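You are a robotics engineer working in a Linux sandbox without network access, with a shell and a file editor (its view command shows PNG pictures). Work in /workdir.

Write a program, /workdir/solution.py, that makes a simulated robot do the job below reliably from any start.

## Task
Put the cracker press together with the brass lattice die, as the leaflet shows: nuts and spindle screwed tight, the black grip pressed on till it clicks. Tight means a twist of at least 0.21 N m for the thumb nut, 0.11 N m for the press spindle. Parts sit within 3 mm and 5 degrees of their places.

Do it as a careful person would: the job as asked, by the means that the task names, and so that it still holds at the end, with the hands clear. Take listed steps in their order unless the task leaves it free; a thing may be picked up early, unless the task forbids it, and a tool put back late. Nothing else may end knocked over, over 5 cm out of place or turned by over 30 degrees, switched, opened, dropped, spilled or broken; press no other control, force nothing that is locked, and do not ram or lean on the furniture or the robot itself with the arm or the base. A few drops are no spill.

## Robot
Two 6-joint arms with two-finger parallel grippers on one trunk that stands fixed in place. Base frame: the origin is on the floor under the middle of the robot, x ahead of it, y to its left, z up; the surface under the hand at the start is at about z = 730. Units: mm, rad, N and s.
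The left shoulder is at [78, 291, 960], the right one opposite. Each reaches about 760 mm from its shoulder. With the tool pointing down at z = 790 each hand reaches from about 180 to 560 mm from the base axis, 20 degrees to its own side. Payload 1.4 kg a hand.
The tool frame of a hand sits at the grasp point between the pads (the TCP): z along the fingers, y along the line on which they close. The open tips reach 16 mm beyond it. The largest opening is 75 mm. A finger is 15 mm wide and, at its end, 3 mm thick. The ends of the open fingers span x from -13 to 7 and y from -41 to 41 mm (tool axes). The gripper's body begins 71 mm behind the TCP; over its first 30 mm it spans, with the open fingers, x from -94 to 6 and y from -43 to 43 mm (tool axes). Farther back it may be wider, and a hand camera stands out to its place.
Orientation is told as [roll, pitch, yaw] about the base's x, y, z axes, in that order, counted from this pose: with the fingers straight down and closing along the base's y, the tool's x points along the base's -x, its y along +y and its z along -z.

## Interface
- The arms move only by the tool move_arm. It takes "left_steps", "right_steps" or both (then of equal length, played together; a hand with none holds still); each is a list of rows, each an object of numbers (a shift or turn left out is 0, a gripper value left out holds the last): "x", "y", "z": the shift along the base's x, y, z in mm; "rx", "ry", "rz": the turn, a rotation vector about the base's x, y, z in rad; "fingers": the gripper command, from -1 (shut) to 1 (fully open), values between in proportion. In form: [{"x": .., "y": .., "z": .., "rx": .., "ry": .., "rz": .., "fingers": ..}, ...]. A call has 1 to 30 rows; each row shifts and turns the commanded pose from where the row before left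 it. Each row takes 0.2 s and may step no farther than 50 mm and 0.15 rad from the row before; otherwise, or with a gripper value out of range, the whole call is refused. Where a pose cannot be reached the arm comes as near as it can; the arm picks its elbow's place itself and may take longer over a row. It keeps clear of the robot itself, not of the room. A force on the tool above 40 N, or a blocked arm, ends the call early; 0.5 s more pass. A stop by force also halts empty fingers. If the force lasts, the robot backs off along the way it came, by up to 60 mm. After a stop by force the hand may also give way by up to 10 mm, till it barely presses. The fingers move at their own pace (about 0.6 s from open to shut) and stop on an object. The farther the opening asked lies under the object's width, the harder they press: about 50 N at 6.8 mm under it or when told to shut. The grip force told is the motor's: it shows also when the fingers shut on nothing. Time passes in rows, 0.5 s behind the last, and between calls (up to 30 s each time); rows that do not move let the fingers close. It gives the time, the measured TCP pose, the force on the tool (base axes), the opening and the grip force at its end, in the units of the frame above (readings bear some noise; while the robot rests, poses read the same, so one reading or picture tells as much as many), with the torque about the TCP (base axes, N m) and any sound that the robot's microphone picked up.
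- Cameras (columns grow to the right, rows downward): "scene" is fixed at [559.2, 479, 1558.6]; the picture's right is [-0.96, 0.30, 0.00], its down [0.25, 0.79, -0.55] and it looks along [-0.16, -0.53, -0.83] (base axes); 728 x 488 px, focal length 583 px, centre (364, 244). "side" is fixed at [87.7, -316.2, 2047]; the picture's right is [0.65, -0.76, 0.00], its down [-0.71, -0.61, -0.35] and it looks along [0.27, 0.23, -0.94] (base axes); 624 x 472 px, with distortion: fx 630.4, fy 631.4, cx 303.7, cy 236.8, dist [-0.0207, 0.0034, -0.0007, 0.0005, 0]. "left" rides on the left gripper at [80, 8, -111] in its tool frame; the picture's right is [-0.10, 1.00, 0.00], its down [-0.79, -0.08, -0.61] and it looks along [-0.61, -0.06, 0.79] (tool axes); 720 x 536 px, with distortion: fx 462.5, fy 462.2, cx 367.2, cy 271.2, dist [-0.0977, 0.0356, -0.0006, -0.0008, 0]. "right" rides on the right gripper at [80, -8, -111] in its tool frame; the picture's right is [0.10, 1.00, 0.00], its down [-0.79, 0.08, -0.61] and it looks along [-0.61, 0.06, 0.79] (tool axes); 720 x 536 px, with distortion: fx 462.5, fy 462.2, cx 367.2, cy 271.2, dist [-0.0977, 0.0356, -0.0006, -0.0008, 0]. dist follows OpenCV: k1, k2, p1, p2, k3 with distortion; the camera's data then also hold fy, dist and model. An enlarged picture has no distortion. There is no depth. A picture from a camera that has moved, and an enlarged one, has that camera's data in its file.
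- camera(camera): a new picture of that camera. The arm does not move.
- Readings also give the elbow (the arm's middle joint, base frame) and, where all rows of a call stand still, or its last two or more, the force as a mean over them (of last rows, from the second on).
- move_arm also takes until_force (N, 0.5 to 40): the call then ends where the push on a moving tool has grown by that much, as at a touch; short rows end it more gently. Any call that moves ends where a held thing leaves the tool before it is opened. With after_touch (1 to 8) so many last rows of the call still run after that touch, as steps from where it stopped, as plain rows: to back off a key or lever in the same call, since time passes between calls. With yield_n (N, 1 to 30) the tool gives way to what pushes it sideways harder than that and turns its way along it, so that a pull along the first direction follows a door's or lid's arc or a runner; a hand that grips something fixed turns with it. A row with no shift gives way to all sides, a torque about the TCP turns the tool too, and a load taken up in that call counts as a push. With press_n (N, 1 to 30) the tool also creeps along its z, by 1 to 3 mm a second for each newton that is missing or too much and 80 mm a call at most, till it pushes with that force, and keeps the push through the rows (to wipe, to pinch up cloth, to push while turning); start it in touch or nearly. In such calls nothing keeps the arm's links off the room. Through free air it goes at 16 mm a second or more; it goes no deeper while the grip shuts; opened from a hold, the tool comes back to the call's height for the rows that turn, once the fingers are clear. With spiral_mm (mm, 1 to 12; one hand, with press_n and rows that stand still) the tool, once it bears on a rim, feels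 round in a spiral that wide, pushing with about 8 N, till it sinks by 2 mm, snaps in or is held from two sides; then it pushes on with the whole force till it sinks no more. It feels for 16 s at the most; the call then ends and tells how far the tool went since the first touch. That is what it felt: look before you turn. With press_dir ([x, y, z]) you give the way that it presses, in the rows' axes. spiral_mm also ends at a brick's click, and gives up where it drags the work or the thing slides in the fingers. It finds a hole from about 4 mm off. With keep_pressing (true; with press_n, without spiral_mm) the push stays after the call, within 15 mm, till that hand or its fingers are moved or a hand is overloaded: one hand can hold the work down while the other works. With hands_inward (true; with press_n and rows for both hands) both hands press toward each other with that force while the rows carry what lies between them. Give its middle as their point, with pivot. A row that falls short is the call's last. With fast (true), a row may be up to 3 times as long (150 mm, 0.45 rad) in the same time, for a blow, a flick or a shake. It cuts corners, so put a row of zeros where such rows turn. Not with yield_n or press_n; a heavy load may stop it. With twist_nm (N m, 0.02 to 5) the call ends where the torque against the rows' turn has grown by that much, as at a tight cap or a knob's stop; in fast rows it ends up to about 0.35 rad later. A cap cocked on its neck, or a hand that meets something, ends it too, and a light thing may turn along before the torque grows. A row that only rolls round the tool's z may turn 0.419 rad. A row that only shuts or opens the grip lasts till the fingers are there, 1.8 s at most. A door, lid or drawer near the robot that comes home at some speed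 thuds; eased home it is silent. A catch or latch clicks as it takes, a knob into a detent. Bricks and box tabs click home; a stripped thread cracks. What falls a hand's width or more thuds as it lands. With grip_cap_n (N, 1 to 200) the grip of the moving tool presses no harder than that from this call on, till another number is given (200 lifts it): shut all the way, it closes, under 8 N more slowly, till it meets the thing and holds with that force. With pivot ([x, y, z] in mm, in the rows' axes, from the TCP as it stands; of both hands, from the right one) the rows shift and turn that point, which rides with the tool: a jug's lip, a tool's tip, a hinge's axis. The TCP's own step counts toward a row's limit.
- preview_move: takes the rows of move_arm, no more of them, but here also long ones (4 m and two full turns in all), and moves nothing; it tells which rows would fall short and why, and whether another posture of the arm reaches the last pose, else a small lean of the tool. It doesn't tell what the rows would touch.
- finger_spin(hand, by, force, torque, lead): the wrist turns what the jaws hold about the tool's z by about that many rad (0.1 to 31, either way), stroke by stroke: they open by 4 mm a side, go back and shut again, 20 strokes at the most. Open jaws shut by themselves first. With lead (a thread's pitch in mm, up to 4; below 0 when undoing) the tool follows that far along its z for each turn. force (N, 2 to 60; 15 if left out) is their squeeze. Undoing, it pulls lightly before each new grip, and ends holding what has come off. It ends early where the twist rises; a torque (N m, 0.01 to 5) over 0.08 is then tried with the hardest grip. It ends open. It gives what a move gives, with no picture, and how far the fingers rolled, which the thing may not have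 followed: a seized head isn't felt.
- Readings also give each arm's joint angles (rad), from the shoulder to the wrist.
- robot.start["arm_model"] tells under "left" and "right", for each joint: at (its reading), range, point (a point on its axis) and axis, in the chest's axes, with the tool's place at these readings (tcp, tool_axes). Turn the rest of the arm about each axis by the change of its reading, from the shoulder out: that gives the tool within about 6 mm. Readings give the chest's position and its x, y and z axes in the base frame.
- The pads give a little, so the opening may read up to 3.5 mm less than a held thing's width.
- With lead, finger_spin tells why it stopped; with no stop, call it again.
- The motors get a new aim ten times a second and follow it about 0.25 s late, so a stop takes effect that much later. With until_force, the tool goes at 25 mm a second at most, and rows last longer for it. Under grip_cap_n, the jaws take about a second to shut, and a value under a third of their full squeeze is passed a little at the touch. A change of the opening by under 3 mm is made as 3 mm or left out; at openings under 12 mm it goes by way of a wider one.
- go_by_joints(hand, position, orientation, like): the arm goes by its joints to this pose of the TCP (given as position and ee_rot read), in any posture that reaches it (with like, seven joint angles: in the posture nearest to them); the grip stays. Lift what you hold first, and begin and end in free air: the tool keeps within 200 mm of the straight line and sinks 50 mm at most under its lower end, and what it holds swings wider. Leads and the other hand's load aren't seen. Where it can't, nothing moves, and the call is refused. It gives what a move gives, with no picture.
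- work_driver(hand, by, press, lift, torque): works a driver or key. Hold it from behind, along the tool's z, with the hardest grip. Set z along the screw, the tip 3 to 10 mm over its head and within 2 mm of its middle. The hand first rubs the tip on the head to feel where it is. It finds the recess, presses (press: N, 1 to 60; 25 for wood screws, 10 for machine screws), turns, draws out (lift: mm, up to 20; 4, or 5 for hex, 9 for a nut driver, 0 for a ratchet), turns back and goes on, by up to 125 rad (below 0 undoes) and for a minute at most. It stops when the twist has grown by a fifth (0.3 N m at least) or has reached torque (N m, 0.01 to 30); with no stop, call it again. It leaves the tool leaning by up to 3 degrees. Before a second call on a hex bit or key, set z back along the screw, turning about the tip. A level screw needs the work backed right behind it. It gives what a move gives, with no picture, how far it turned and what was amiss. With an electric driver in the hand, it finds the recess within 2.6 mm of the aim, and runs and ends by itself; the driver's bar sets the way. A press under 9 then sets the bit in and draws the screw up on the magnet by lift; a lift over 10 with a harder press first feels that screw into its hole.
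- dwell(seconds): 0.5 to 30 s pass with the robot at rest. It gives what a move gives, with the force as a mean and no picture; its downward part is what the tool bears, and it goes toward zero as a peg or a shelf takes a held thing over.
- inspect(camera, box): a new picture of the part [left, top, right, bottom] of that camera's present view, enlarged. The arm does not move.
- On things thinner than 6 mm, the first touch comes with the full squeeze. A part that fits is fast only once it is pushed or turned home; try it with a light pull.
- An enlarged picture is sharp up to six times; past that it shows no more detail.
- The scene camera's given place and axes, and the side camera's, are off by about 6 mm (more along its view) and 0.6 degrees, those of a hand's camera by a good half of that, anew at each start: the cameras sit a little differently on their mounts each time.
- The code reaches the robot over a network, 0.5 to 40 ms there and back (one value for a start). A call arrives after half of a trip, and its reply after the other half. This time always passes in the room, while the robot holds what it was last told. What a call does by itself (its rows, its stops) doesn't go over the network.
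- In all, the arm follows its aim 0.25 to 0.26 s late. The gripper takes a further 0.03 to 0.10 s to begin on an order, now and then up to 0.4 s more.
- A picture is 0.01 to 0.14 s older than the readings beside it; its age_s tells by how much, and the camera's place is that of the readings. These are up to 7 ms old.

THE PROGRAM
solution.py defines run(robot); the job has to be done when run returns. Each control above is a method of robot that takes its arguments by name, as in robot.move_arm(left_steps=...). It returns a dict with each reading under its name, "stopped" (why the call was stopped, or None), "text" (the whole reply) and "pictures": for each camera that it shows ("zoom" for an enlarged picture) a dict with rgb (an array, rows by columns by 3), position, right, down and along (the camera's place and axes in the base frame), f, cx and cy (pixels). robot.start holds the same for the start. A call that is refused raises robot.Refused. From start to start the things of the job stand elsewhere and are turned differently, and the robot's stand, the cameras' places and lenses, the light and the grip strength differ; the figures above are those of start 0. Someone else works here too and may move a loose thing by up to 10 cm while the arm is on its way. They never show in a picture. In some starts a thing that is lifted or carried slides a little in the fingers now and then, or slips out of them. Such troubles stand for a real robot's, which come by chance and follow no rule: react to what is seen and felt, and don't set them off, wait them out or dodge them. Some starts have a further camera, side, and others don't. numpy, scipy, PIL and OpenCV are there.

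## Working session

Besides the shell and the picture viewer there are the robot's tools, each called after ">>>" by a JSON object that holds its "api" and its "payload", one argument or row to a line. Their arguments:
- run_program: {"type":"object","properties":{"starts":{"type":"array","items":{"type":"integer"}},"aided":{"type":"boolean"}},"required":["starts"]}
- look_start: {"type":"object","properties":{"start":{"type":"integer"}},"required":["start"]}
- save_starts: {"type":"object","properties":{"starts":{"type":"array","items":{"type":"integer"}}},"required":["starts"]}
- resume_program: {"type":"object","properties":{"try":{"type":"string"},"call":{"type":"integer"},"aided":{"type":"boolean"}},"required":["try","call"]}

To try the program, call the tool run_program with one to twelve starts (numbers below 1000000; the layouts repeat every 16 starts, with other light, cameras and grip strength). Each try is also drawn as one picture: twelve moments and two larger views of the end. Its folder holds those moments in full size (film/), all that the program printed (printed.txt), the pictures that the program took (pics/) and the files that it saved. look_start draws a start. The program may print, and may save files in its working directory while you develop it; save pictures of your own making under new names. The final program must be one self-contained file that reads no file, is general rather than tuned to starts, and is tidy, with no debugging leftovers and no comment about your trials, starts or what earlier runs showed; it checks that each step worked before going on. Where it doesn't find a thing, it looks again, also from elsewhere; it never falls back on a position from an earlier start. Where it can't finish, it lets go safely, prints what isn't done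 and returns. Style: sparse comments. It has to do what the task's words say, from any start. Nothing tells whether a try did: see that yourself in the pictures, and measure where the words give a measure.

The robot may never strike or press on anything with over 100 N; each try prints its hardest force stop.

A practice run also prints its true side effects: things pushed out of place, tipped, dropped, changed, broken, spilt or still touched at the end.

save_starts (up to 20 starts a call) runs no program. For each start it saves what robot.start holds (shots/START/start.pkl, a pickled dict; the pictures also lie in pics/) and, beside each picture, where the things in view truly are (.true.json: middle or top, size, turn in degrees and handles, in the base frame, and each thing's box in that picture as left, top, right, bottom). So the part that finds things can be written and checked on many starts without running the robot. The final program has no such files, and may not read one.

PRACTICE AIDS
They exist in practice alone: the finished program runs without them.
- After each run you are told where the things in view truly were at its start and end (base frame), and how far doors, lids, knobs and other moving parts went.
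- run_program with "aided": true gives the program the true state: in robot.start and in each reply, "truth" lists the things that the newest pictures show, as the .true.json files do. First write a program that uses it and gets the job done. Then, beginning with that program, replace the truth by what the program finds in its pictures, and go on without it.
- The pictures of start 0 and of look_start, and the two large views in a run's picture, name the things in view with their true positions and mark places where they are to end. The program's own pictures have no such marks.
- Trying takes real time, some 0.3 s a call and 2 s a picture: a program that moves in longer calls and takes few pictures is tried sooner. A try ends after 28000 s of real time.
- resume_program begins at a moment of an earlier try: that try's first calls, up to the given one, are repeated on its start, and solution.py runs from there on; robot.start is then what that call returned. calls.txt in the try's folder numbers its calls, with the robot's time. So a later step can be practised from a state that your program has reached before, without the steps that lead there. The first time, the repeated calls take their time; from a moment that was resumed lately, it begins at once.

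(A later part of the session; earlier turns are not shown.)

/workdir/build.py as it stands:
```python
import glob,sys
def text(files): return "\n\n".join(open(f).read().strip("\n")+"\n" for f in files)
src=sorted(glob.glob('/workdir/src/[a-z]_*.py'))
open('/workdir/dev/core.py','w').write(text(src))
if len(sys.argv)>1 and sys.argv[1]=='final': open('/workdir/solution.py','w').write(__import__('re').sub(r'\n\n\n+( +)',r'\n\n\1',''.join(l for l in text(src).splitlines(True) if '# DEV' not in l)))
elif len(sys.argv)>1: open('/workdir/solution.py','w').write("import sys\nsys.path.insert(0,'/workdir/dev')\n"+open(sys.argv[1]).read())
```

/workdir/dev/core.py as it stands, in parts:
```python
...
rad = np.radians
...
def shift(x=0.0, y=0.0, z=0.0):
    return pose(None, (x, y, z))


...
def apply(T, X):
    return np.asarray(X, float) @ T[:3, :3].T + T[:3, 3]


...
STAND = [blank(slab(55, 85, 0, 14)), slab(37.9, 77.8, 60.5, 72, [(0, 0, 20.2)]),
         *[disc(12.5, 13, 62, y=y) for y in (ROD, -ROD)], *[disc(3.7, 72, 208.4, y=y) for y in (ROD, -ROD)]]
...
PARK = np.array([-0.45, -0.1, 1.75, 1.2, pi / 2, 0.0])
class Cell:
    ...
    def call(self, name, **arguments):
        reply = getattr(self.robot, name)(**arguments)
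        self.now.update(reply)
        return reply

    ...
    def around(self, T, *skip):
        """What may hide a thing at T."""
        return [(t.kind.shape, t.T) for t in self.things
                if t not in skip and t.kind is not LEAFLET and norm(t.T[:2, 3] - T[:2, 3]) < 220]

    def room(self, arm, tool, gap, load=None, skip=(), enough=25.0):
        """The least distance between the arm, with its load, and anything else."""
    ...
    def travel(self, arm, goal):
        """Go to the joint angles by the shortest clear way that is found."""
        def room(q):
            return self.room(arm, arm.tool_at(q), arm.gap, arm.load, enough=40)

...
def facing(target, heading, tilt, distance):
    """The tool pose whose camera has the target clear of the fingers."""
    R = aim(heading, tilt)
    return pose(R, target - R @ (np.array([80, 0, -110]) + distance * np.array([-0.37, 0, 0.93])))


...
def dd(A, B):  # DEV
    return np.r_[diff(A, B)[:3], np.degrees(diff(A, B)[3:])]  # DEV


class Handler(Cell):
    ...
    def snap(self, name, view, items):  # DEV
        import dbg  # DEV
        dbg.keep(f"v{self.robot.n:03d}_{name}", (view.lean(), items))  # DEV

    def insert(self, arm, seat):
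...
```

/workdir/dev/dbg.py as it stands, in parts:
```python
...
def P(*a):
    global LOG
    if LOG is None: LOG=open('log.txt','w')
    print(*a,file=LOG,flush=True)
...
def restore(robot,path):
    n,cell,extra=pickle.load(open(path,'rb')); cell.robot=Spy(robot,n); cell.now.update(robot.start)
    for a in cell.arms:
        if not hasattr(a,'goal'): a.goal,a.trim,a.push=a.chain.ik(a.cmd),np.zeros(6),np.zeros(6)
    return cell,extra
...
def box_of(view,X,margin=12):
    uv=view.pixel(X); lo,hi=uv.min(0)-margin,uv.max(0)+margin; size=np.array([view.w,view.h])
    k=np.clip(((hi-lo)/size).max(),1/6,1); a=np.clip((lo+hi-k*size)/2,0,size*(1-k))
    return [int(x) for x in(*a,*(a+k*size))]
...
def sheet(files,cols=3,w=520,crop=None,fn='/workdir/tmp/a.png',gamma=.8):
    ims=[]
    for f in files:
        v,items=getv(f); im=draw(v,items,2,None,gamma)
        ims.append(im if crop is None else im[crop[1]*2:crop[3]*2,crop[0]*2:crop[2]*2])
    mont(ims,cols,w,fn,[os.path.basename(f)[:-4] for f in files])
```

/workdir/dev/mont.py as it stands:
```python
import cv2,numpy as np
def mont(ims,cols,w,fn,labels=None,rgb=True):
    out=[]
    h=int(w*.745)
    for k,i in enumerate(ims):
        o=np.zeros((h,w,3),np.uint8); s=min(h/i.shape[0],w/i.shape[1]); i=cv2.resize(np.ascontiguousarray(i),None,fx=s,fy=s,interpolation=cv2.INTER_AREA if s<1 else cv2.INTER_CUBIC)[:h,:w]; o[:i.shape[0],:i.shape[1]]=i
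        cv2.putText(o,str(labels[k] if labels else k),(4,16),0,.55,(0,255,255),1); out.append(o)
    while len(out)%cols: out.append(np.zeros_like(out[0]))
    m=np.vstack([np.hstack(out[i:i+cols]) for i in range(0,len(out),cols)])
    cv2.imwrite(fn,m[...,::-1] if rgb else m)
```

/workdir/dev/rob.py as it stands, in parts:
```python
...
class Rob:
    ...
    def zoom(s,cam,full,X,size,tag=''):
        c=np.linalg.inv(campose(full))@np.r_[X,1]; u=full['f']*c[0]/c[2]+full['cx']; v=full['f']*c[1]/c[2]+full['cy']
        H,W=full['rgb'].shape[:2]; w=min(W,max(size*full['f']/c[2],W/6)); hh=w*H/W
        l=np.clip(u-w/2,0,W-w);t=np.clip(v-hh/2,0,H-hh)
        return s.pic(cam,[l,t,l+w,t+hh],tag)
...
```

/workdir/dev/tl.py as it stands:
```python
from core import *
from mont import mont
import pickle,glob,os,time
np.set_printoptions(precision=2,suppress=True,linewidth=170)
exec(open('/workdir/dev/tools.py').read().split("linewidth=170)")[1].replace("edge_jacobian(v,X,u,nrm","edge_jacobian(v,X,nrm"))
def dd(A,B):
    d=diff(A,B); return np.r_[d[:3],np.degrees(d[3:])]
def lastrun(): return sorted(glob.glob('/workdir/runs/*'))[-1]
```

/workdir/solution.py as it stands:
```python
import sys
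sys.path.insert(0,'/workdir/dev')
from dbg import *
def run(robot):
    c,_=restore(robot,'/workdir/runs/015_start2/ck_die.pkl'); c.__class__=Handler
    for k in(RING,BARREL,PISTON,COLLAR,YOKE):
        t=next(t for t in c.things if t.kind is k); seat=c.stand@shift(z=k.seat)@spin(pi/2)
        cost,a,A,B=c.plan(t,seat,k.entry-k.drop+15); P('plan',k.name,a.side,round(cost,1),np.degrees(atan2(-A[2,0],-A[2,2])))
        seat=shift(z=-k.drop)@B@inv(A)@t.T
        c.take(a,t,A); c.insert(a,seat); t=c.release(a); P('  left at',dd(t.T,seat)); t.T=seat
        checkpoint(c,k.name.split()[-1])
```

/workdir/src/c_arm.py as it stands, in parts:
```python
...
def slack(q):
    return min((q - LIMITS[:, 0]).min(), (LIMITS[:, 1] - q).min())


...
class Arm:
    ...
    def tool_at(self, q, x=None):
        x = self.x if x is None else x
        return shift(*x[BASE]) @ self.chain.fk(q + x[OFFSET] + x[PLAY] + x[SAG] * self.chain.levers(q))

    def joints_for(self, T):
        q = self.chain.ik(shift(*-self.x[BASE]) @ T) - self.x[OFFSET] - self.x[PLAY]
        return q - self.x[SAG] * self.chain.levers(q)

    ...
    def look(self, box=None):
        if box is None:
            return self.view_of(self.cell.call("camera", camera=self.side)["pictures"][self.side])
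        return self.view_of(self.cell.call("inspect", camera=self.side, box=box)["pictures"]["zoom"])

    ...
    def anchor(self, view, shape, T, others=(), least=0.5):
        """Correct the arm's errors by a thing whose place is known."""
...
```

>>> {"api": "resume_program", "payload": {
  "try": "015_start2",
  "call": 44
}}

```text
start 2: the program ran to its end; ended at 247 s after 147 calls; force stops 0; side effects: none; picture: runs/016_start2/film.png
truly, at the start (base frame, mm): lattice die middle [465.0, 222.0, 759.0], turned 168.0 degrees; sealing ring middle [384.0, 89.0, 746.0], turned 100.0 degrees; press barrel middle [579.0, 178.0, 782.0], turned 55.0 degrees; piston middle [485.0, 111.0, 767.0], turned -19.0 degrees; barrel collar middle [582.0, 267.0, 749.0], turned 6.0 degrees; press yoke middle [355.0, -35.0, 748.0], turned -90.0 degrees; thumb nut middle [367.0, -286.0, 749.0], turned 60.0 degrees; thumb nut middle [605.0, -114.0, 749.0], turned -8.0 degrees; press spindle middle [540.0, -278.0, 756.0], turned -15.0 degrees; hand grip middle [441.0, -156.0, 757.0], turned -12.0 degrees; star die middle [350.0, 215.0, 759.0], turned -90.0 degrees; press stand middle [485.0, -25.0, 847.0], turned -90.0 degrees; orange t-shirt middle [560.0, -478.0, 752.0], its own corners (two of the hem, then the upper outer ends) [[583.0, -529.0, 733.0], [554.0, -474.0, 732.0], [622.0, -446.0, 731.0], [445.0, -522.0, 731.0]], the middle of its top edge [525.0, -433.0, 732.0], 22% lying open; plywood work board middle [570.0, -25.0, 747.0], turned -90.0 degrees; folded teal t-shirt middle [443.0, -777.0, 761.0], turned -89.0 degrees; folded teal t-shirt middle [454.0, -784.0, 740.0], turned -91.0 degrees
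truly, at the end (base frame, mm): lattice die middle [484.0, -24.0, 823.0], turned 172.0 degrees; sealing ring middle [485.0, -24.0, 826.0], turned 134.0 degrees; press barrel middle [484.0, -24.0, 870.0], turned 7.0 degrees; piston middle [483.0, -24.0, 865.0], turned -29.0 degrees; barrel collar middle [485.0, -24.0, 911.0], turned -38.0 degrees; press yoke middle [485.0, -24.0, 937.0], turned -90.0 degrees; thumb nut middle [367.0, -286.0, 749.0], turned 60.0 degrees; thumb nut middle [605.0, -114.0, 749.0], turned -8.0 degrees; press spindle middle [541.0, -275.0, 756.0], turned 74.0 degrees; hand grip middle [441.0, -156.0, 757.0], turned -12.0 degrees; press stand middle [485.0, -25.0, 847.0], turned -90.0 degrees; plywood work board middle [570.0, -25.0, 747.0], turned -90.0 degrees; leaflet middle [734.0, -25.0, 875.0], turned -90.0 degrees; star die middle [350.0, 215.0, 759.0], turned -90.0 degrees; orange t-shirt middle [560.0, -478.0, 752.0], its own corners (two of the hem, then the upper outer ends) [[583.0, -529.0, 733.0], [554.0, -474.0, 732.0], [622.0, -446.0, 731.0], [445.0, -522.0, 731.0]], the middle of its top edge [525.0, -433.0, 732.0], 22% lying open
```

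```bash
cd /workdir && cat runs/016_start2/log.txt
```

```text
plan sealing ring left 3.7 25.000000000000004
  seen 0.68 [-0.68 -0.61 -0.33  0.04  0.01 -0.03]
  at [-0.09  0.49  0.7  -0.19 -0.13 -0.27]
  seen 0.69 [-0.8  -1.48 -0.34 -0.1   0.01 -0.03]
  at [ 0.34  0.95  0.9   0.3   0.11 -0.11]
  gap 56.9 6.1
  lag [ 3.74 -7.07  1.99  0.1   4.43  2.86] unit [ 0.   -4.59 -3.09 -6.15 -0.98  0.11] [-0.6  0.5 -2.1]
  load 0.57 0 [-1.27 -0.9   0.5  -0.01  0.23  0.  ] 56.9
  load 0.54 0.83 [ 0.15  0.22  0.37  0.4  -0.03 -0.19] 56.9
    err [ 2.09  0.14 23.12 -0.17 -0.45  0.02] [ 3.8 -3.   0.1]
  load 0.58 0.83 [ 0.01 -0.   -0.08 -0.16  0.32  0.08] 56.9
    err [ 0.55  1.05 10.24  0.35  0.33 -0.1 ] [-0.4  0.  -0.6]
    err [ 0.55  1.05 10.24  0.35  0.33 -0.1 ] [-0.4  0.  -0.6]
  load 0.46 0.81 [ 0.    0.41 -0.14 -0.    0.46  0.  ] 56.9
    err [ 0.37  1.14 -0.17  0.37  0.45 -0.  ] [ 1.9 -1.7  4.8]
  left at [ 0.37  1.14 -0.17  0.37  0.45 -0.  ]
CHECKPOINT ring 71 t 98.8
plan press barrel left 1.0 25.0
  seen 0.72 [-0.95  2.47 -2.65  0.16  0.33 -0.01]
  at [ 0.08 -0.94 -0.65 -0.07  0.15 -0.3 ]
  seen 0.55 [ 0.32 -2.31  0.72  0.11 -0.16 -0.17]
  at [ 0.76  0.16  0.33  0.3  -0.11 -0.05]
  gap 53.3 51.4
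  lag [ -3.41 -12.72   7.73  -7.93  -0.74   2.28] unit [ 0.   -6.41 -3.88 -6.01 -0.07  0.03] [ 7.2 -3.2 -4.4]
  load 0.67 0 [-0.34  0.03 -0.13 -0.15 -0.54  0.07] 53.3
  load 0.76 0.64 [-0.2  -1.05  1.14  0.03  0.24 -0.01] 53.3
    err [-1.68 -0.13 15.32 -0.04  0.04 -0.4 ] [-1.5  1.2 -4.3]
  load 0.75 0.62 [-0.64  0.26  0.03 -0.17 -0.15  0.08] 53.3
    err [-0.79  0.17  1.11  0.25 -0.04 -0.25] [ 3.3 -1.5 -2.1]
    err [-0.79  0.17  1.11  0.25 -0.04 -0.25] [ 3.3 -1.5 -2.1]
  load 0.75 0.6 [ 0.45  0.15 -0.08 -0.04  0.02  0.02] 53.3
    err [-0.68  0.31 -0.43  0.04  0.05 -0.28] [-3.2  1.1 -2.6]
  left at [-0.68  0.31 -0.43  0.04  0.05 -0.28]
CHECKPOINT barrel 100 t 135.6
plan piston left 2.5 29.999999999999996
  seen 0.76 [-0.55  1.31 -0.8   0.15  0.12 -0.01]
  at [-0.45 -0.03 -0.65  0.06 -0.17  0.1 ]
  seen 0.71 [-0.7  -1.55 -0.8   0.04  0.1  -0.06]
  at [ 0.56  0.61 -0.07  0.06 -0.04  0.01]
  gap 16.9 50.7
  lag [  1.39 -10.23   4.94   2.16   0.51   4.77] unit [ 0.   -5.59 -3.81 -8.45 -0.42  0.05] [ 0.2  0.2 -1.8]
  load 0.56 0 [-0.82 -0.96 -0.64 -0.01 -0.05  0.01] 16.9
  load 0.53 0.75 [-0.4   0.03  0.65 -0.07 -0.1   0.04] 16.9
    err [ 0.06 -0.84 75.73 -0.33  0.05  0.  ] [-1.6  1.4 -1.2]
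  load 0.5 0.86 [-0.01 -0.31  0.01 -0.08 -0.08  0.05] 16.9
    err [-1.5   0.59 60.8   0.27  0.17  0.01] [ 5.2 -3.8  1. ]
    err [-1.5   0.59 60.8   0.27  0.17  0.01] [ 5.2 -3.8  1. ]
  load 0.16 0.8 [ 0.13  0.36 -0.03  0.19 -0.09 -0.11] 16.9
    err [-0.18 -0.21 20.49 -0.5   0.17  0.21] [-8.5  6.9 -3.8]
  left at [-0.18 -0.21 20.49 -0.5   0.17  0.21]
CHECKPOINT piston 124 t 166.0
plan barrel collar left 2.2 35.0
  seen 0.64 [-0.49  2.76 -2.41  0.17  0.34 -0.1 ]
  at [ 0.17  0.83  0.17  0.12 -0.26  0.47]
  seen 0.59 [ 1.78  0.36 -0.11  0.12  0.02 -0.08]
  at [-0.5  -0.13 -1.8  -0.01  0.21  0.08]
  gap 56.5 50.8
  lag [ 1.43 -3.05 15.24 -0.05  2.2  -0.14] unit [  0.    -6.39  -4.05 -10.78  -0.12   0.09] [ 0.3  0.2 -1.4]
  load 0.71 0 [-1.01 -0.79  0.45 -0.1   0.12  0.07] 56.5
  load 0.71 0.7 [-0.8  -0.58  0.7   0.   -0.15  0.  ] 56.5
    err [ 0.02 -0.09 11.42  0.06 -0.18 -0.49] [-1.2  0.8  0.8]
  load 0.73 0.68 [ 0.42  0.14 -0.04  0.03 -0.   -0.02] 56.5
    err [ 1.4  -1.5  -0.5  -0.21 -0.44 -0.44] [ 4.5 -3.4  3. ]
    err [ 1.4  -1.5  -0.5  -0.21 -0.44 -0.44] [ 4.5 -3.4  3. ]
  load 0.73 0.68 [-0.53  0.17 -0.43 -0.02 -0.    0.02] 56.5
    err [ 1.46 -1.41 -0.59 -0.08 -0.12 -0.34] [-2.8  0.2  0.2]
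  left at [ 1.46 -1.41 -0.59 -0.08 -0.12 -0.34]
CHECKPOINT collar 148 t 195.0
plan press yoke left 7.8 40.0
  seen 0.91 [-1.83 -3.28  0.92 -0.46 -0.04  0.08]
  at [ 0.82 -1.26  1.38 -0.45 -0.13 -0.01]
  seen 0.87 [-2.1  -1.82  0.22 -0.06  0.03 -0.35]
  at [ 1.68 -0.96  1.16 -0.27 -0.28 -0.17]
  gap 29.9 51.4
  lag [-15.53 -23.57  -7.95 -27.45 -16.32  -1.92] unit [ 0.   -5.12 -3.22 -7.27 -5.72  0.28] [ 0.2  0.1 -5. ]
  load 0.87 0 [-0.46 -1.12  0.36  0.03 -0.05 -0.  ] 29.9
  load 0.87 0.0 [ 0.21 -0.14 -0.1  -0.05 -0.04  0.01] 29.9
    err [-0.74  1.25 32.78  0.49  0.41 -0.25] [-6.2  2.7 -4.8]
  load 0.86 0.0 [-0.04 -0.05 -0.21  0.22 -0.41 -0.22] 29.9
    err [-0.57  0.86 32.77 -0.69 -0.67 -0.25] [12.1 -6.1  5.5]
  load 0.85 0.0 [-0.03 -0.08  0.05 -0.14 -0.16  0.19] 29.9
    err [ 3.38  0.34 32.12 -0.73 -1.24 -0.07] [ 4.8 -3.6  6.3]
  load 0.88 0.0 [-0.01 -0.11 -0.05 -0.27 -0.05  0.26] 29.9
    err [-0.62  0.9  33.94  0.26  0.39 -0.24] [-0.8  0.3 -2.9]
  load 0.85 0.0 [ 0.38  0.25 -0.09 -0.09 -0.07  0.01] 29.9
    err [ 0.11 -0.67 32.65 -0.69 -1.05 -0.32] [12.7 -5.4  6.5]
  load 0.82 0.54 [-0.82 -0.24  0.54  0.26 -1.07 -0.17] 29.9
    err [-0.38  0.26 12.59  0.14  1.61 -0.06] [-1.7 -0.5 -2.5]
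  load 0.8 0.49 [ 0.04  0.06  0.13  0.12  0.2  -0.06] 29.9
    err [ 0.24 -0.21 10.8  -0.51 -0.62 -0.1 ] [ 2.4 -1.7  5.2]
  left at [ 0.24 -0.21 10.8  -0.51 -0.62 -0.1 ]
CHECKPOINT yoke 191 t 247.1
```

View /workdir/runs/016_start2/film.png

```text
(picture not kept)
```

```bash
cd /workdir && ls runs/016_start2/*.pkl | xargs -n1 basename | tr '\n' ' ' && cat > tmp/s.py <<'E'
import sys
sys.path.insert(0,'/workdir/dev')
from dbg import *
d=sys.argv[1]; fs=sorted(glob.glob(f'/workdir/runs/{d}*/v*.pkl'))
a,b=int(sys.argv[2]),int(sys.argv[3])
fs=[f for f in fs if a<=int(os.path.basename(f)[1:].split('_')[0])<=b]
cols=int(sys.argv[4]) if len(sys.argv)>4 else 3
sheet(fs,cols,1500//cols)
E
python3 tmp/s.py 016 165 200
```

```text
ck_barrel.pkl ck_collar.pkl ck_piston.pkl ck_ring.pkl ck_yoke.pkl v047_seen.pkl v050_seen.pkl v057_load.pkl v059_load.pkl v066_load.pkl v068_load.pkl v074_seen.pkl v080_seen.pkl v086_load.pkl v088_load.pkl v095_load.pkl v097_load.pkl v103_seen.pkl v106_seen.pkl v112_load.pkl v114_load.pkl v119_load.pkl v121_load.pkl v127_seen.pkl v129_seen.pkl v136_load.pkl v138_load.pkl v143_load.pkl v145_load.pkl v151_seen.pkl v157_seen.pkl v164_load.pkl v166_load.pkl v173_load.pkl v175_load.pkl v177_load.pkl v184_load.pkl v186_load.pkl v188_load.pkl 
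```

View /workdir/tmp/a.png

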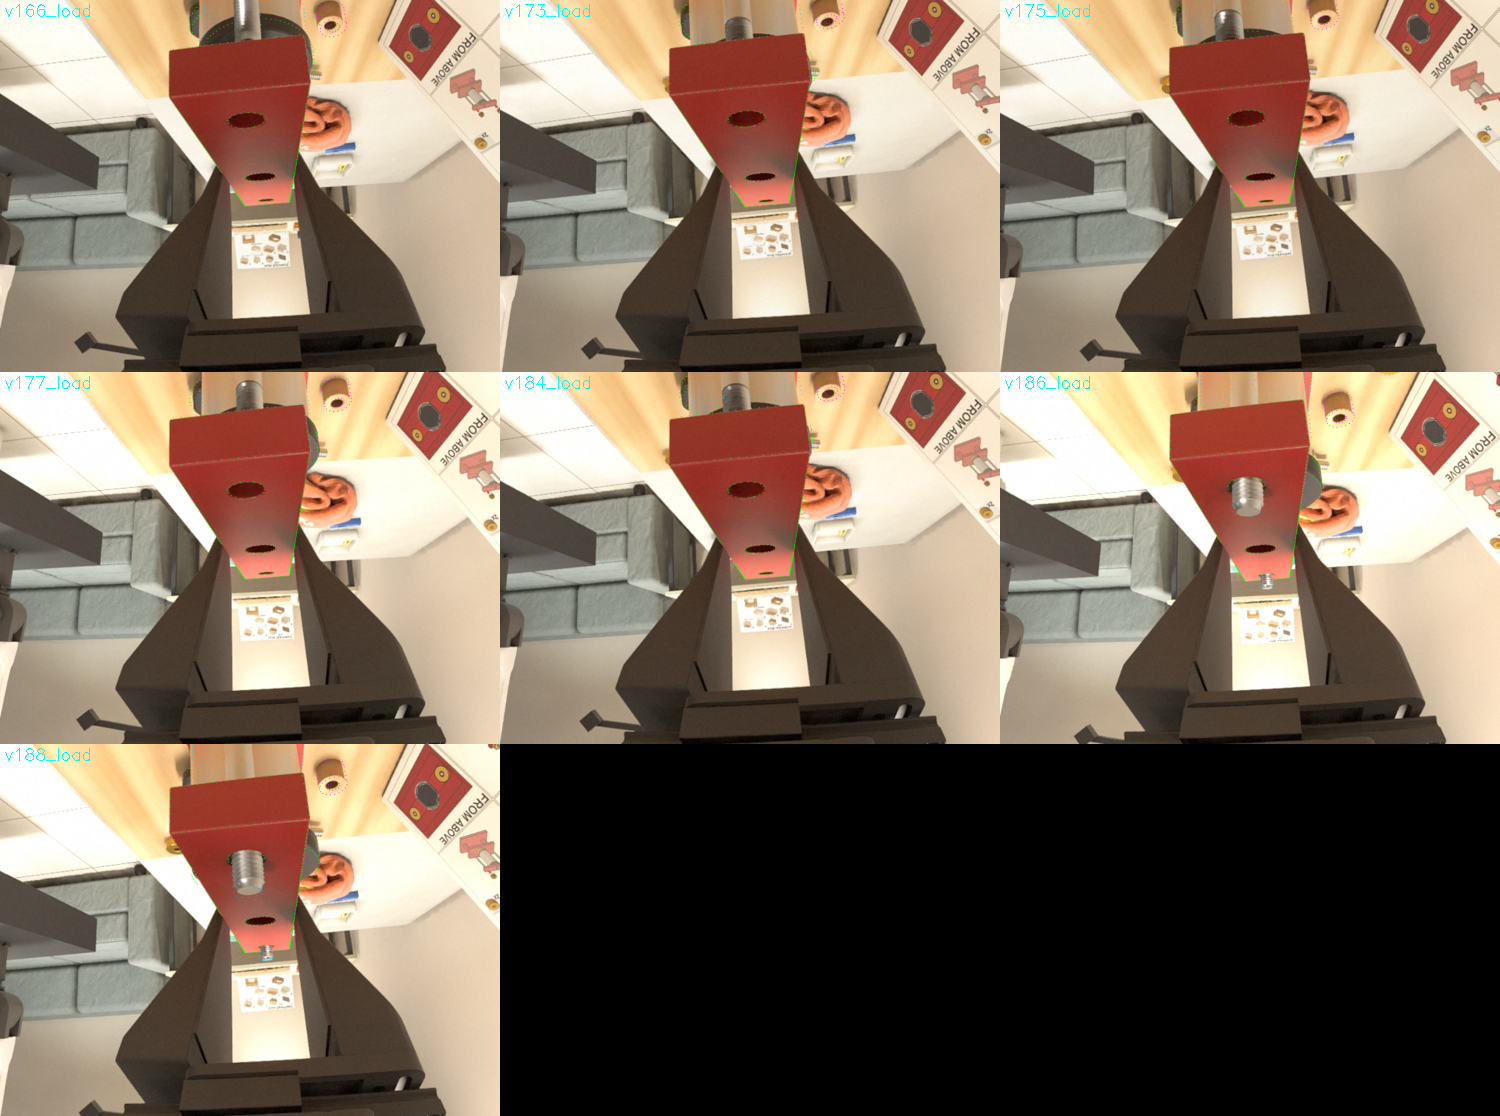

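```bash
cd /workdir && tail -3 runs/016_start2/calls.txt | cut -c1-200; cat > tmp/e2.py <<'E'
from dbg import *
def run(robot):
    c,_=restore(robot,'/workdir/runs/016_start2/ck_yoke.pkl'); c.__class__=Handler
    L,R=c.arms
    c.things[-1].T=shift(z=12)@c.things[-1].T
    c.travel(L,PARK)
    for a in (R,):
        target=apply(c.stand,(0,0,170)); d=target-a.chain.base; h0=atan2(d[1],d[0])
        for h,tilt,dist in((0,75,200),(20,80,200),(0,90,190),(20,95,190),(30,60,200)):
            q=a.joints_for(facing(target,rad(h),rad(tilt),dist))
            if slack(q)<0 or c.room(a,a.tool_at(q),75)<10: P('skip',h,tilt,slack(q)); continue
            c.travel(a,q); v=a.look(); T0=v.T; s=a.anchor(v,STAND,c.stand,c.around(c.stand,c.things[0])); P(a.side,round(s,2),dd(T0,v.T))
            c.snap('side',v,[(t.kind.shape,t.T) for t in c.things])
E
python3 build.py tmp/e2.py
```

```text
189 243.6 s move_arm
190 245.4 s move_arm
191 247.1 s move_arm
```

>>> {"api": "resume_program", "payload": {
  "try": "016_start2",
  "call": 191
}}

```text
start 2: the program ran to its end; ended at 261 s after 7 calls; force stops 0; side effects: none; picture: runs/017_start2/film.png
truly, at the start (base frame, mm): lattice die middle [465.0, 222.0, 759.0], turned 168.0 degrees; sealing ring middle [384.0, 89.0, 746.0], turned 100.0 degrees; press barrel middle [579.0, 178.0, 782.0], turned 55.0 degrees; piston middle [485.0, 111.0, 767.0], turned -19.0 degrees; barrel collar middle [582.0, 267.0, 749.0], turned 6.0 degrees; press yoke middle [355.0, -35.0, 748.0], turned -90.0 degrees; thumb nut middle [367.0, -286.0, 749.0], turned 60.0 degrees; thumb nut middle [605.0, -114.0, 749.0], turned -8.0 degrees; press spindle middle [540.0, -278.0, 756.0], turned -15.0 degrees; hand grip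 middle [441.0, -156.0, 757.0], turned -12.0 degrees; star die middle [350.0, 215.0, 759.0], turned -90.0 degrees; press stand middle [485.0, -25.0, 847.0], turned -90.0 degrees; orange t-shirt middle [560.0, -478.0, 752.0], its own corners (two of the hem, then the upper outer ends) [[583.0, -529.0, 733.0], [554.0, -474.0, 732.0], [622.0, -446.0, 731.0], [445.0, -522.0, 731.0]], the middle of its top edge [525.0, -433.0, 732.0], 22% lying open; plywood work board middle [570.0, -25.0, 747.0], turned -90.0 degrees; folded teal t-shirt middle [443.0, -777.0, 761.0], turned -89.0 degrees; folded teal t-shirt middle [454.0, -784.0, 740.0], turned -91.0 degrees
truly, at the end (base frame, mm): lattice die middle [484.0, -24.0, 823.0], turned 172.0 degrees; sealing ring middle [485.0, -24.0, 826.0], turned 134.0 degrees; press barrel middle [484.0, -24.0, 870.0], turned 7.0 degrees; piston middle [483.0, -24.0, 865.0], turned -29.0 degrees; barrel collar middle [485.0, -24.0, 911.0], turned -38.0 degrees; press yoke middle [485.0, -24.0, 937.0], turned -90.0 degrees; thumb nut middle [367.0, -286.0, 749.0], turned 60.0 degrees; thumb nut middle [605.0, -114.0, 749.0], turned -8.0 degrees; press spindle middle [541.0, -275.0, 756.0], turned 74.0 degrees; hand grip middle [441.0, -156.0, 757.0], turned -12.0 degrees; press stand middle [485.0, -25.0, 847.0], turned -90.0 degrees; plywood work board middle [570.0, -25.0, 747.0], turned -90.0 degrees; star die middle [350.0, 215.0, 759.0], turned -90.0 degrees; leaflet middle [734.0, -25.0, 875.0], turned -90.0 degrees
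```

```bash
cd /workdir && cat runs/017_start2/log.txt; python3 tmp/s.py 017 0 300 2
```

```text
right 0.8 [-0.18 -1.5  -0.6  -0.23  0.12 -0.21]
right 0.57 [ 0.65 -0.63  0.23 -0.03 -0.09 -0.31]
right 0.68 [-0.8   0.34 -0.32  0.    0.03  0.09]
skip 20 95 -0.2875286017920824
skip 30 60 0.7096884630863438Traceback (most recent call last):
  File "/workdir/tmp/s.py", line 8, in <module>
    sheet(fs,cols,1500//cols)
    ~~~~~^^^^^^^^^^^^^^^^^^^^
  File "/workdir/dev/dbg.py", line 95, in sheet
    v,items=getv(f); im=draw(v,items,2,None,gamma)
                        ~~~~^^^^^^^^^^^^^^^^^^^^^^
  File "<string>", line 5, in draw
  File "/workdir/dev/core.py", line 322, in visible_edges
    P, D, counts = outline(shape, eye, min(2.0, view.f[0] / norm(eye) / step))
                   ~~~~~~~^^^^^^^^^^^^^^^^^^^^^^^^^^^^^^^^^^^^^^^^^^^^^^^^^^^^
  File "/workdir/dev/core.py", line 198, in outline
    return np.vstack(P), np.vstack(D), [len(p) for p in P]
           ~~~~~~~~~^^^
    return _nx.concatenate(arrs, 0, dtype=dtype, casting=casting)
           ~~~~~~~~~~~~~~~^^^^^^^^^^^^^^^^^^^^^^^^^^^^^^^^^^^^^^^
ValueError: need at least one array to concatenate
```

View /workdir/tmp/a.png

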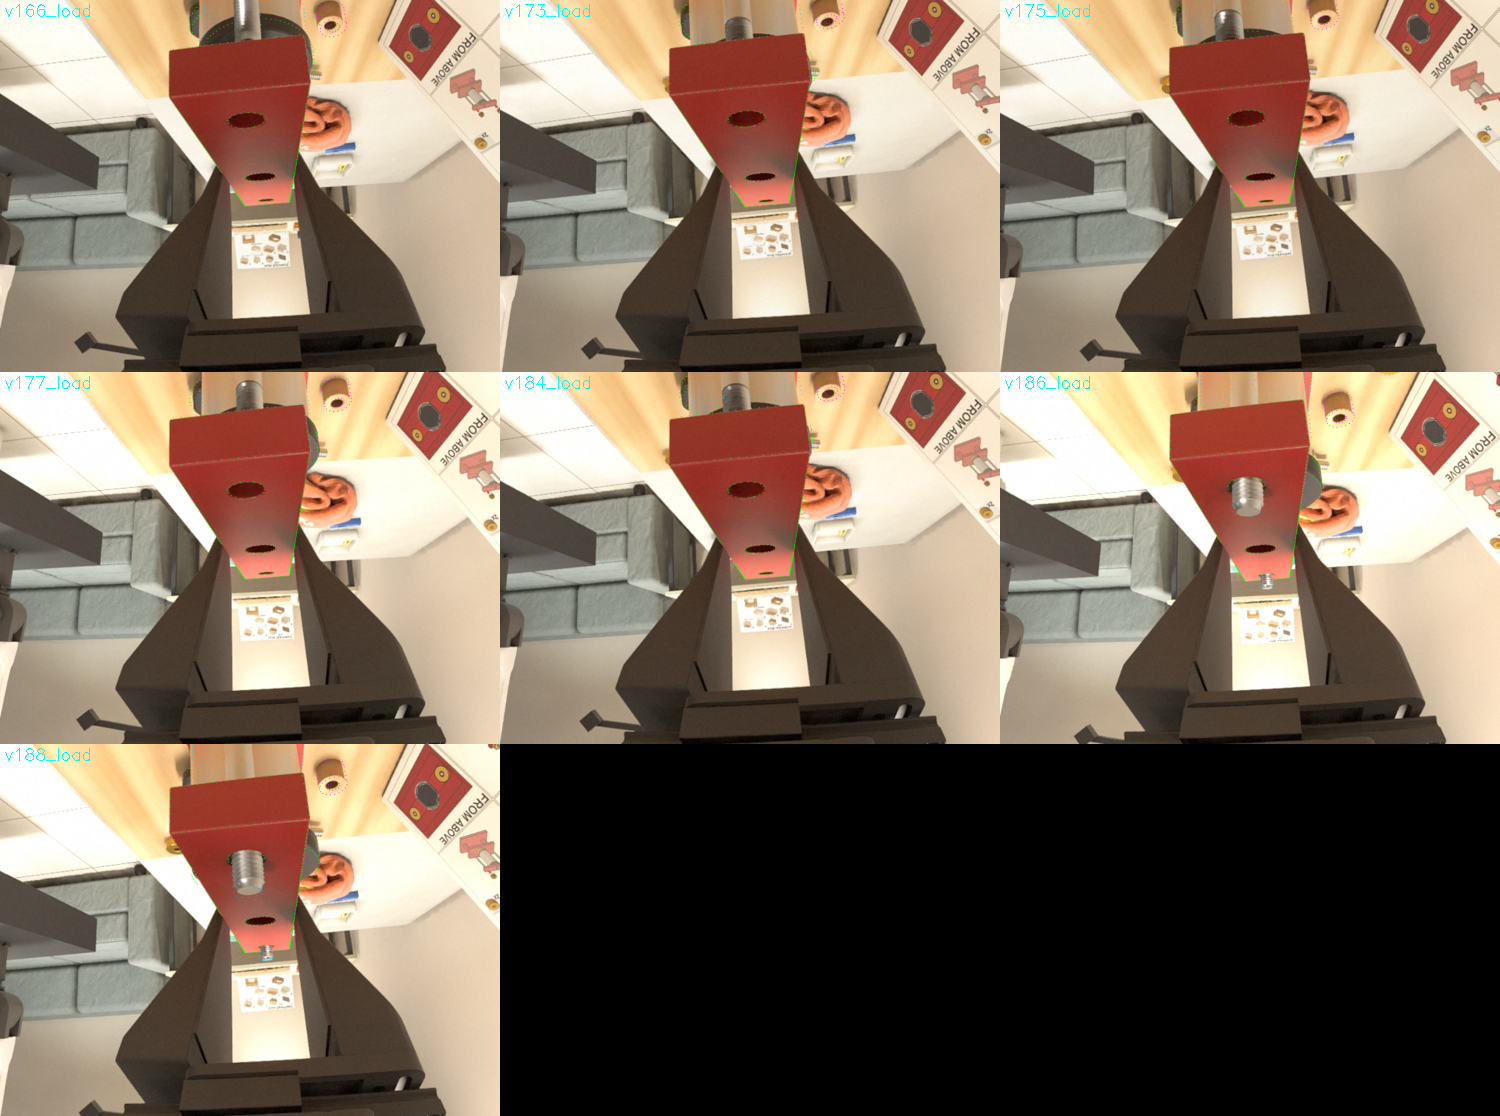

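```bash
cd /workdir && sed -i 's/v,items=getv(f); im=draw(v,items,2,None,gamma)/v,items=getv(f); im=draw(v,[i for i in items if any(s.lines or s.circle for s in i[0])],2,None,gamma)/' dev/dbg.py && python3 tmp/s.py 017 0 300 2
```

```text
(no output)
```

View /workdir/tmp/a.png

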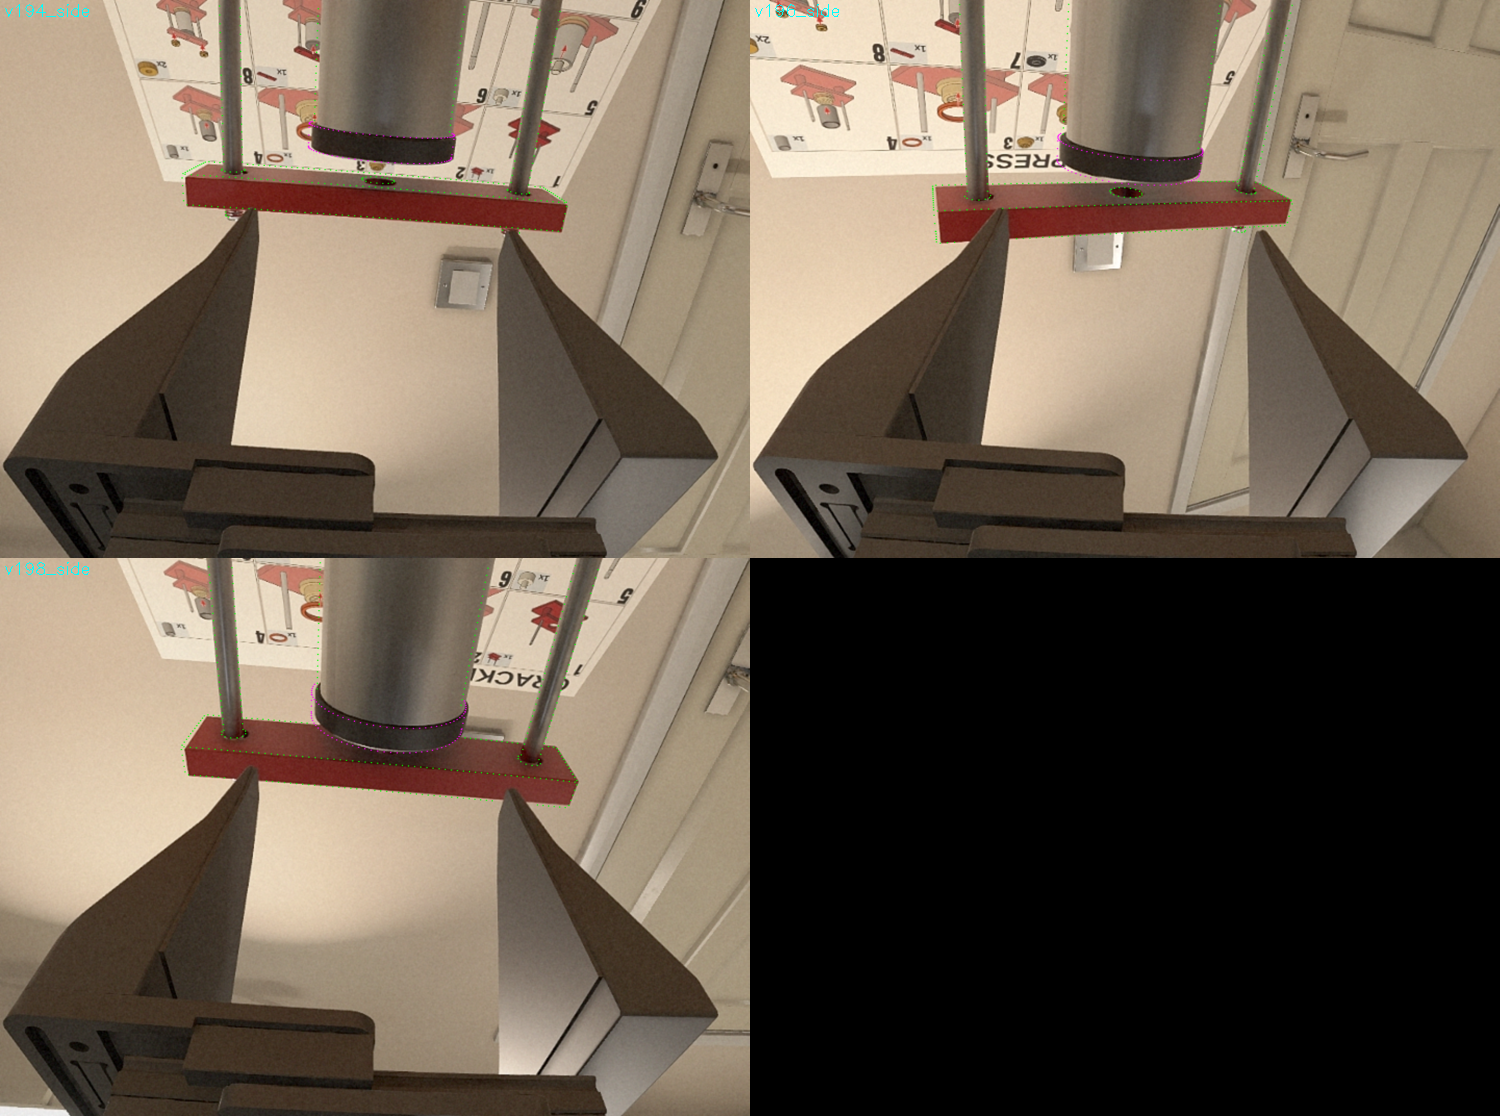

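```bash
cd /workdir && ls runs/00[1-4]*/pics | head -80; ls tmp/*.png
```

```text
runs/002_start13/pics:
000_left.json
000_left.png
000_right.json
000_right.png
000_scene.json
000_scene.png
000_side.json
000_side.png
001_zoom.json
001_zoom.png
002_zoom.json
002_zoom.png
003_zoom.json
003_zoom.png
004_zoom.json
004_zoom.png
005_zoom.json
005_zoom.png
006_zoom.json
006_zoom.png
007_zoom.json
007_zoom.png
008_zoom.json
008_zoom.png
009_zoom.json
009_zoom.png

runs/003_start0/pics:
000_left.json
000_left.png
000_right.json
000_right.png
000_scene.json
000_scene.png
000_side.json
000_side.png
004_right.json
004_right.png
013_zoom.json
013_zoom.png

runs/004_start8/pics:
000_left.json
000_left.png
000_right.json
000_right.png
000_scene.json
000_scene.png
000_side.json
000_side.png
002_right.json
002_right.png
004_right.json
004_right.png
007_right.json
007_right.png
009_right.json
009_right.png
011_right.json
011_right.png
014_right.json
014_right.png
016_right.json
016_right.png
018_right.json
018_right.png
021_right.json
021_right.png
023_right.json
023_right.png
026_right.json
026_right.png
028_right.json
028_right.png
031_right.json
031_right.png
033_right.json
033_right.png
035_right.json
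tmp/a.png
tmp/b.png
tmp/m0.png
tmp/m1.png
tmp/m2.png
tmp/m3.png
```

```bash
cd /workdir && python3 - <<'E'
import sys
sys.path.insert(0,'dev')
from tl import *
fs=sorted(glob.glob('runs/002_start13/pics/*zoom.png'))
ims=[cv2.imread(f)[...,::-1] for f in fs]
mont(ims,3,500,'tmp/a.png',[os.path.basename(f) for f in fs])
E
```

```text
(no output)
```

View /workdir/tmp/a.png

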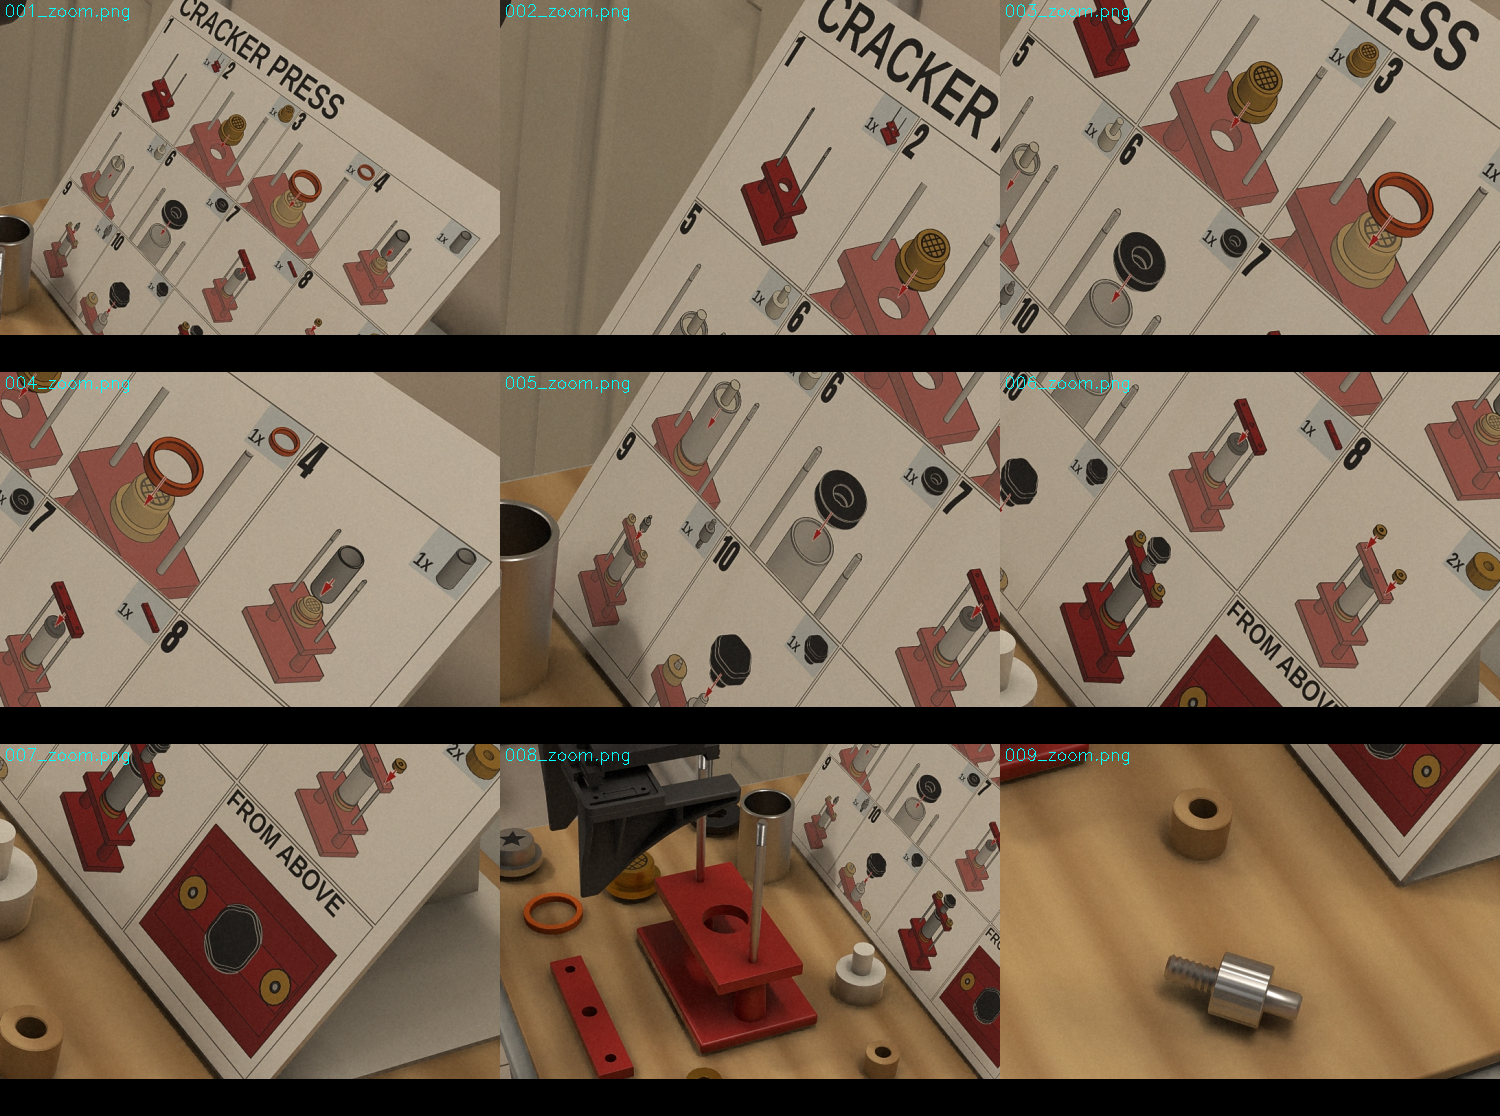

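```bash
cd /workdir && cat > tmp/e2.py <<'E'
from dbg import *
def run(robot):
    c,_=restore(robot,'/workdir/runs/016_start2/ck_yoke.pkl'); c.__class__=Handler
    L,R=c.arms
    c.things[-1].T=shift(z=12)@c.things[-1].T
    c.travel(L,PARK)
    a=R
    target=apply(c.stand,(0,-30,190))
    for h,tilt,dist in((0,70,200),):
        q=a.joints_for(facing(target,rad(h),rad(tilt),dist))
        c.travel(a,q); v=a.look(); T0=v.T; s=a.anchor(v,STAND,c.stand,c.around(c.stand,c.things[0])); P(a.side,round(s,2),dd(T0,v.T))
        for y in(60,-60):
            z=a.look(box_of(v,apply(c.stand,[(0,y-20,170),(0,y+20,215)])))
            c.snap('rod',z,[])
    for box in ([150,200,300,330],[120,250,240,350]):
        r=c.call('inspect',camera='scene',box=box)
    target=apply(c.stand,(190,-90,70))
    q=a.joints_for(facing(target,rad(0),rad(40),230))
    c.travel(a,q); v=a.look(); c.snap('leaf',v,[])
    for X in ((185,-55,70),(185,-160,70),(245,-160,150)):
        z=a.look(box_of(v,apply(c.stand,[np.add(X,(-30,-45,-45)),np.add(X,(30,45,45))]))); c.snap('leaf',z,[])
E
python3 build.py tmp/e2.py
```

```text
(no output)
```

>>> {"api": "resume_program", "payload": {
  "try": "016_start2",
  "call": 191
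}}

```text
start 2: the program crashed; ended at 257 s after 7 calls; force stops 0; side effects: none; picture: runs/018_start2/film.png
truly, at the start (base frame, mm): lattice die middle [465.0, 222.0, 759.0], turned 168.0 degrees; sealing ring middle [384.0, 89.0, 746.0], turned 100.0 degrees; press barrel middle [579.0, 178.0, 782.0], turned 55.0 degrees; piston middle [485.0, 111.0, 767.0], turned -19.0 degrees; barrel collar middle [582.0, 267.0, 749.0], turned 6.0 degrees; press yoke middle [355.0, -35.0, 748.0], turned -90.0 degrees; thumb nut middle [367.0, -286.0, 749.0], turned 60.0 degrees; thumb nut middle [605.0, -114.0, 749.0], turned -8.0 degrees; press spindle middle [540.0, -278.0, 756.0], turned -15.0 degrees; hand grip middle [441.0, -156.0, 757.0], turned -12.0 degrees; star die middle [350.0, 215.0, 759.0], turned -90.0 degrees; press stand middle [485.0, -25.0, 847.0], turned -90.0 degrees; orange t-shirt middle [560.0, -478.0, 752.0], its own corners (two of the hem, then the upper outer ends) [[583.0, -529.0, 733.0], [554.0, -474.0, 732.0], [622.0, -446.0, 731.0], [445.0, -522.0, 731.0]], the middle of its top edge [525.0, -433.0, 732.0], 22% lying open; plywood work board middle [570.0, -25.0, 747.0], turned -90.0 degrees; folded teal t-shirt middle [443.0, -777.0, 761.0], turned -89.0 degrees; folded teal t-shirt middle [454.0, -784.0, 740.0], turned -91.0 degrees
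truly, at the end (base frame, mm): lattice die middle [484.0, -24.0, 823.0], turned 172.0 degrees; sealing ring middle [485.0, -24.0, 826.0], turned 134.0 degrees; press barrel middle [484.0, -24.0, 870.0], turned 7.0 degrees; barrel collar middle [485.0, -24.0, 911.0], turned -38.0 degrees; press yoke middle [485.0, -24.0, 937.0], turned -90.0 degrees; thumb nut middle [367.0, -286.0, 749.0], turned 60.0 degrees; thumb nut middle [605.0, -114.0, 749.0], turned -8.0 degrees; press spindle middle [541.0, -275.0, 756.0], turned 74.0 degrees; hand grip middle [441.0, -156.0, 757.0], turned -12.0 degrees; press stand middle [485.0, -25.0, 847.0], turned -90.0 degrees; plywood work board middle [570.0, -25.0, 747.0], turned -90.0 degrees; star die middle [350.0, 215.0, 759.0], turned -90.0 degrees; leaflet middle [734.0, -25.0, 875.0], turned -90.0 degrees
Traceback (most recent call last):
  File "solution.py", line 21, in run
    c.travel(a,q); v=a.look(); c.snap('leaf',v,[])
    ~~~~~~~~^^^^^
  File "/workdir/dev/core.py", line 793, in travel
    raise Trouble(f"no room for the {arm.side} hand")
core.Trouble: no room for the right hand
```

```bash
cd /workdir && cat runs/018_start2/log.txt; python3 tmp/s.py 018 0 300 3
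```

```text
right 0.79 [ 0.29 -1.62 -0.9  -0.28  0.14 -0.28]
```

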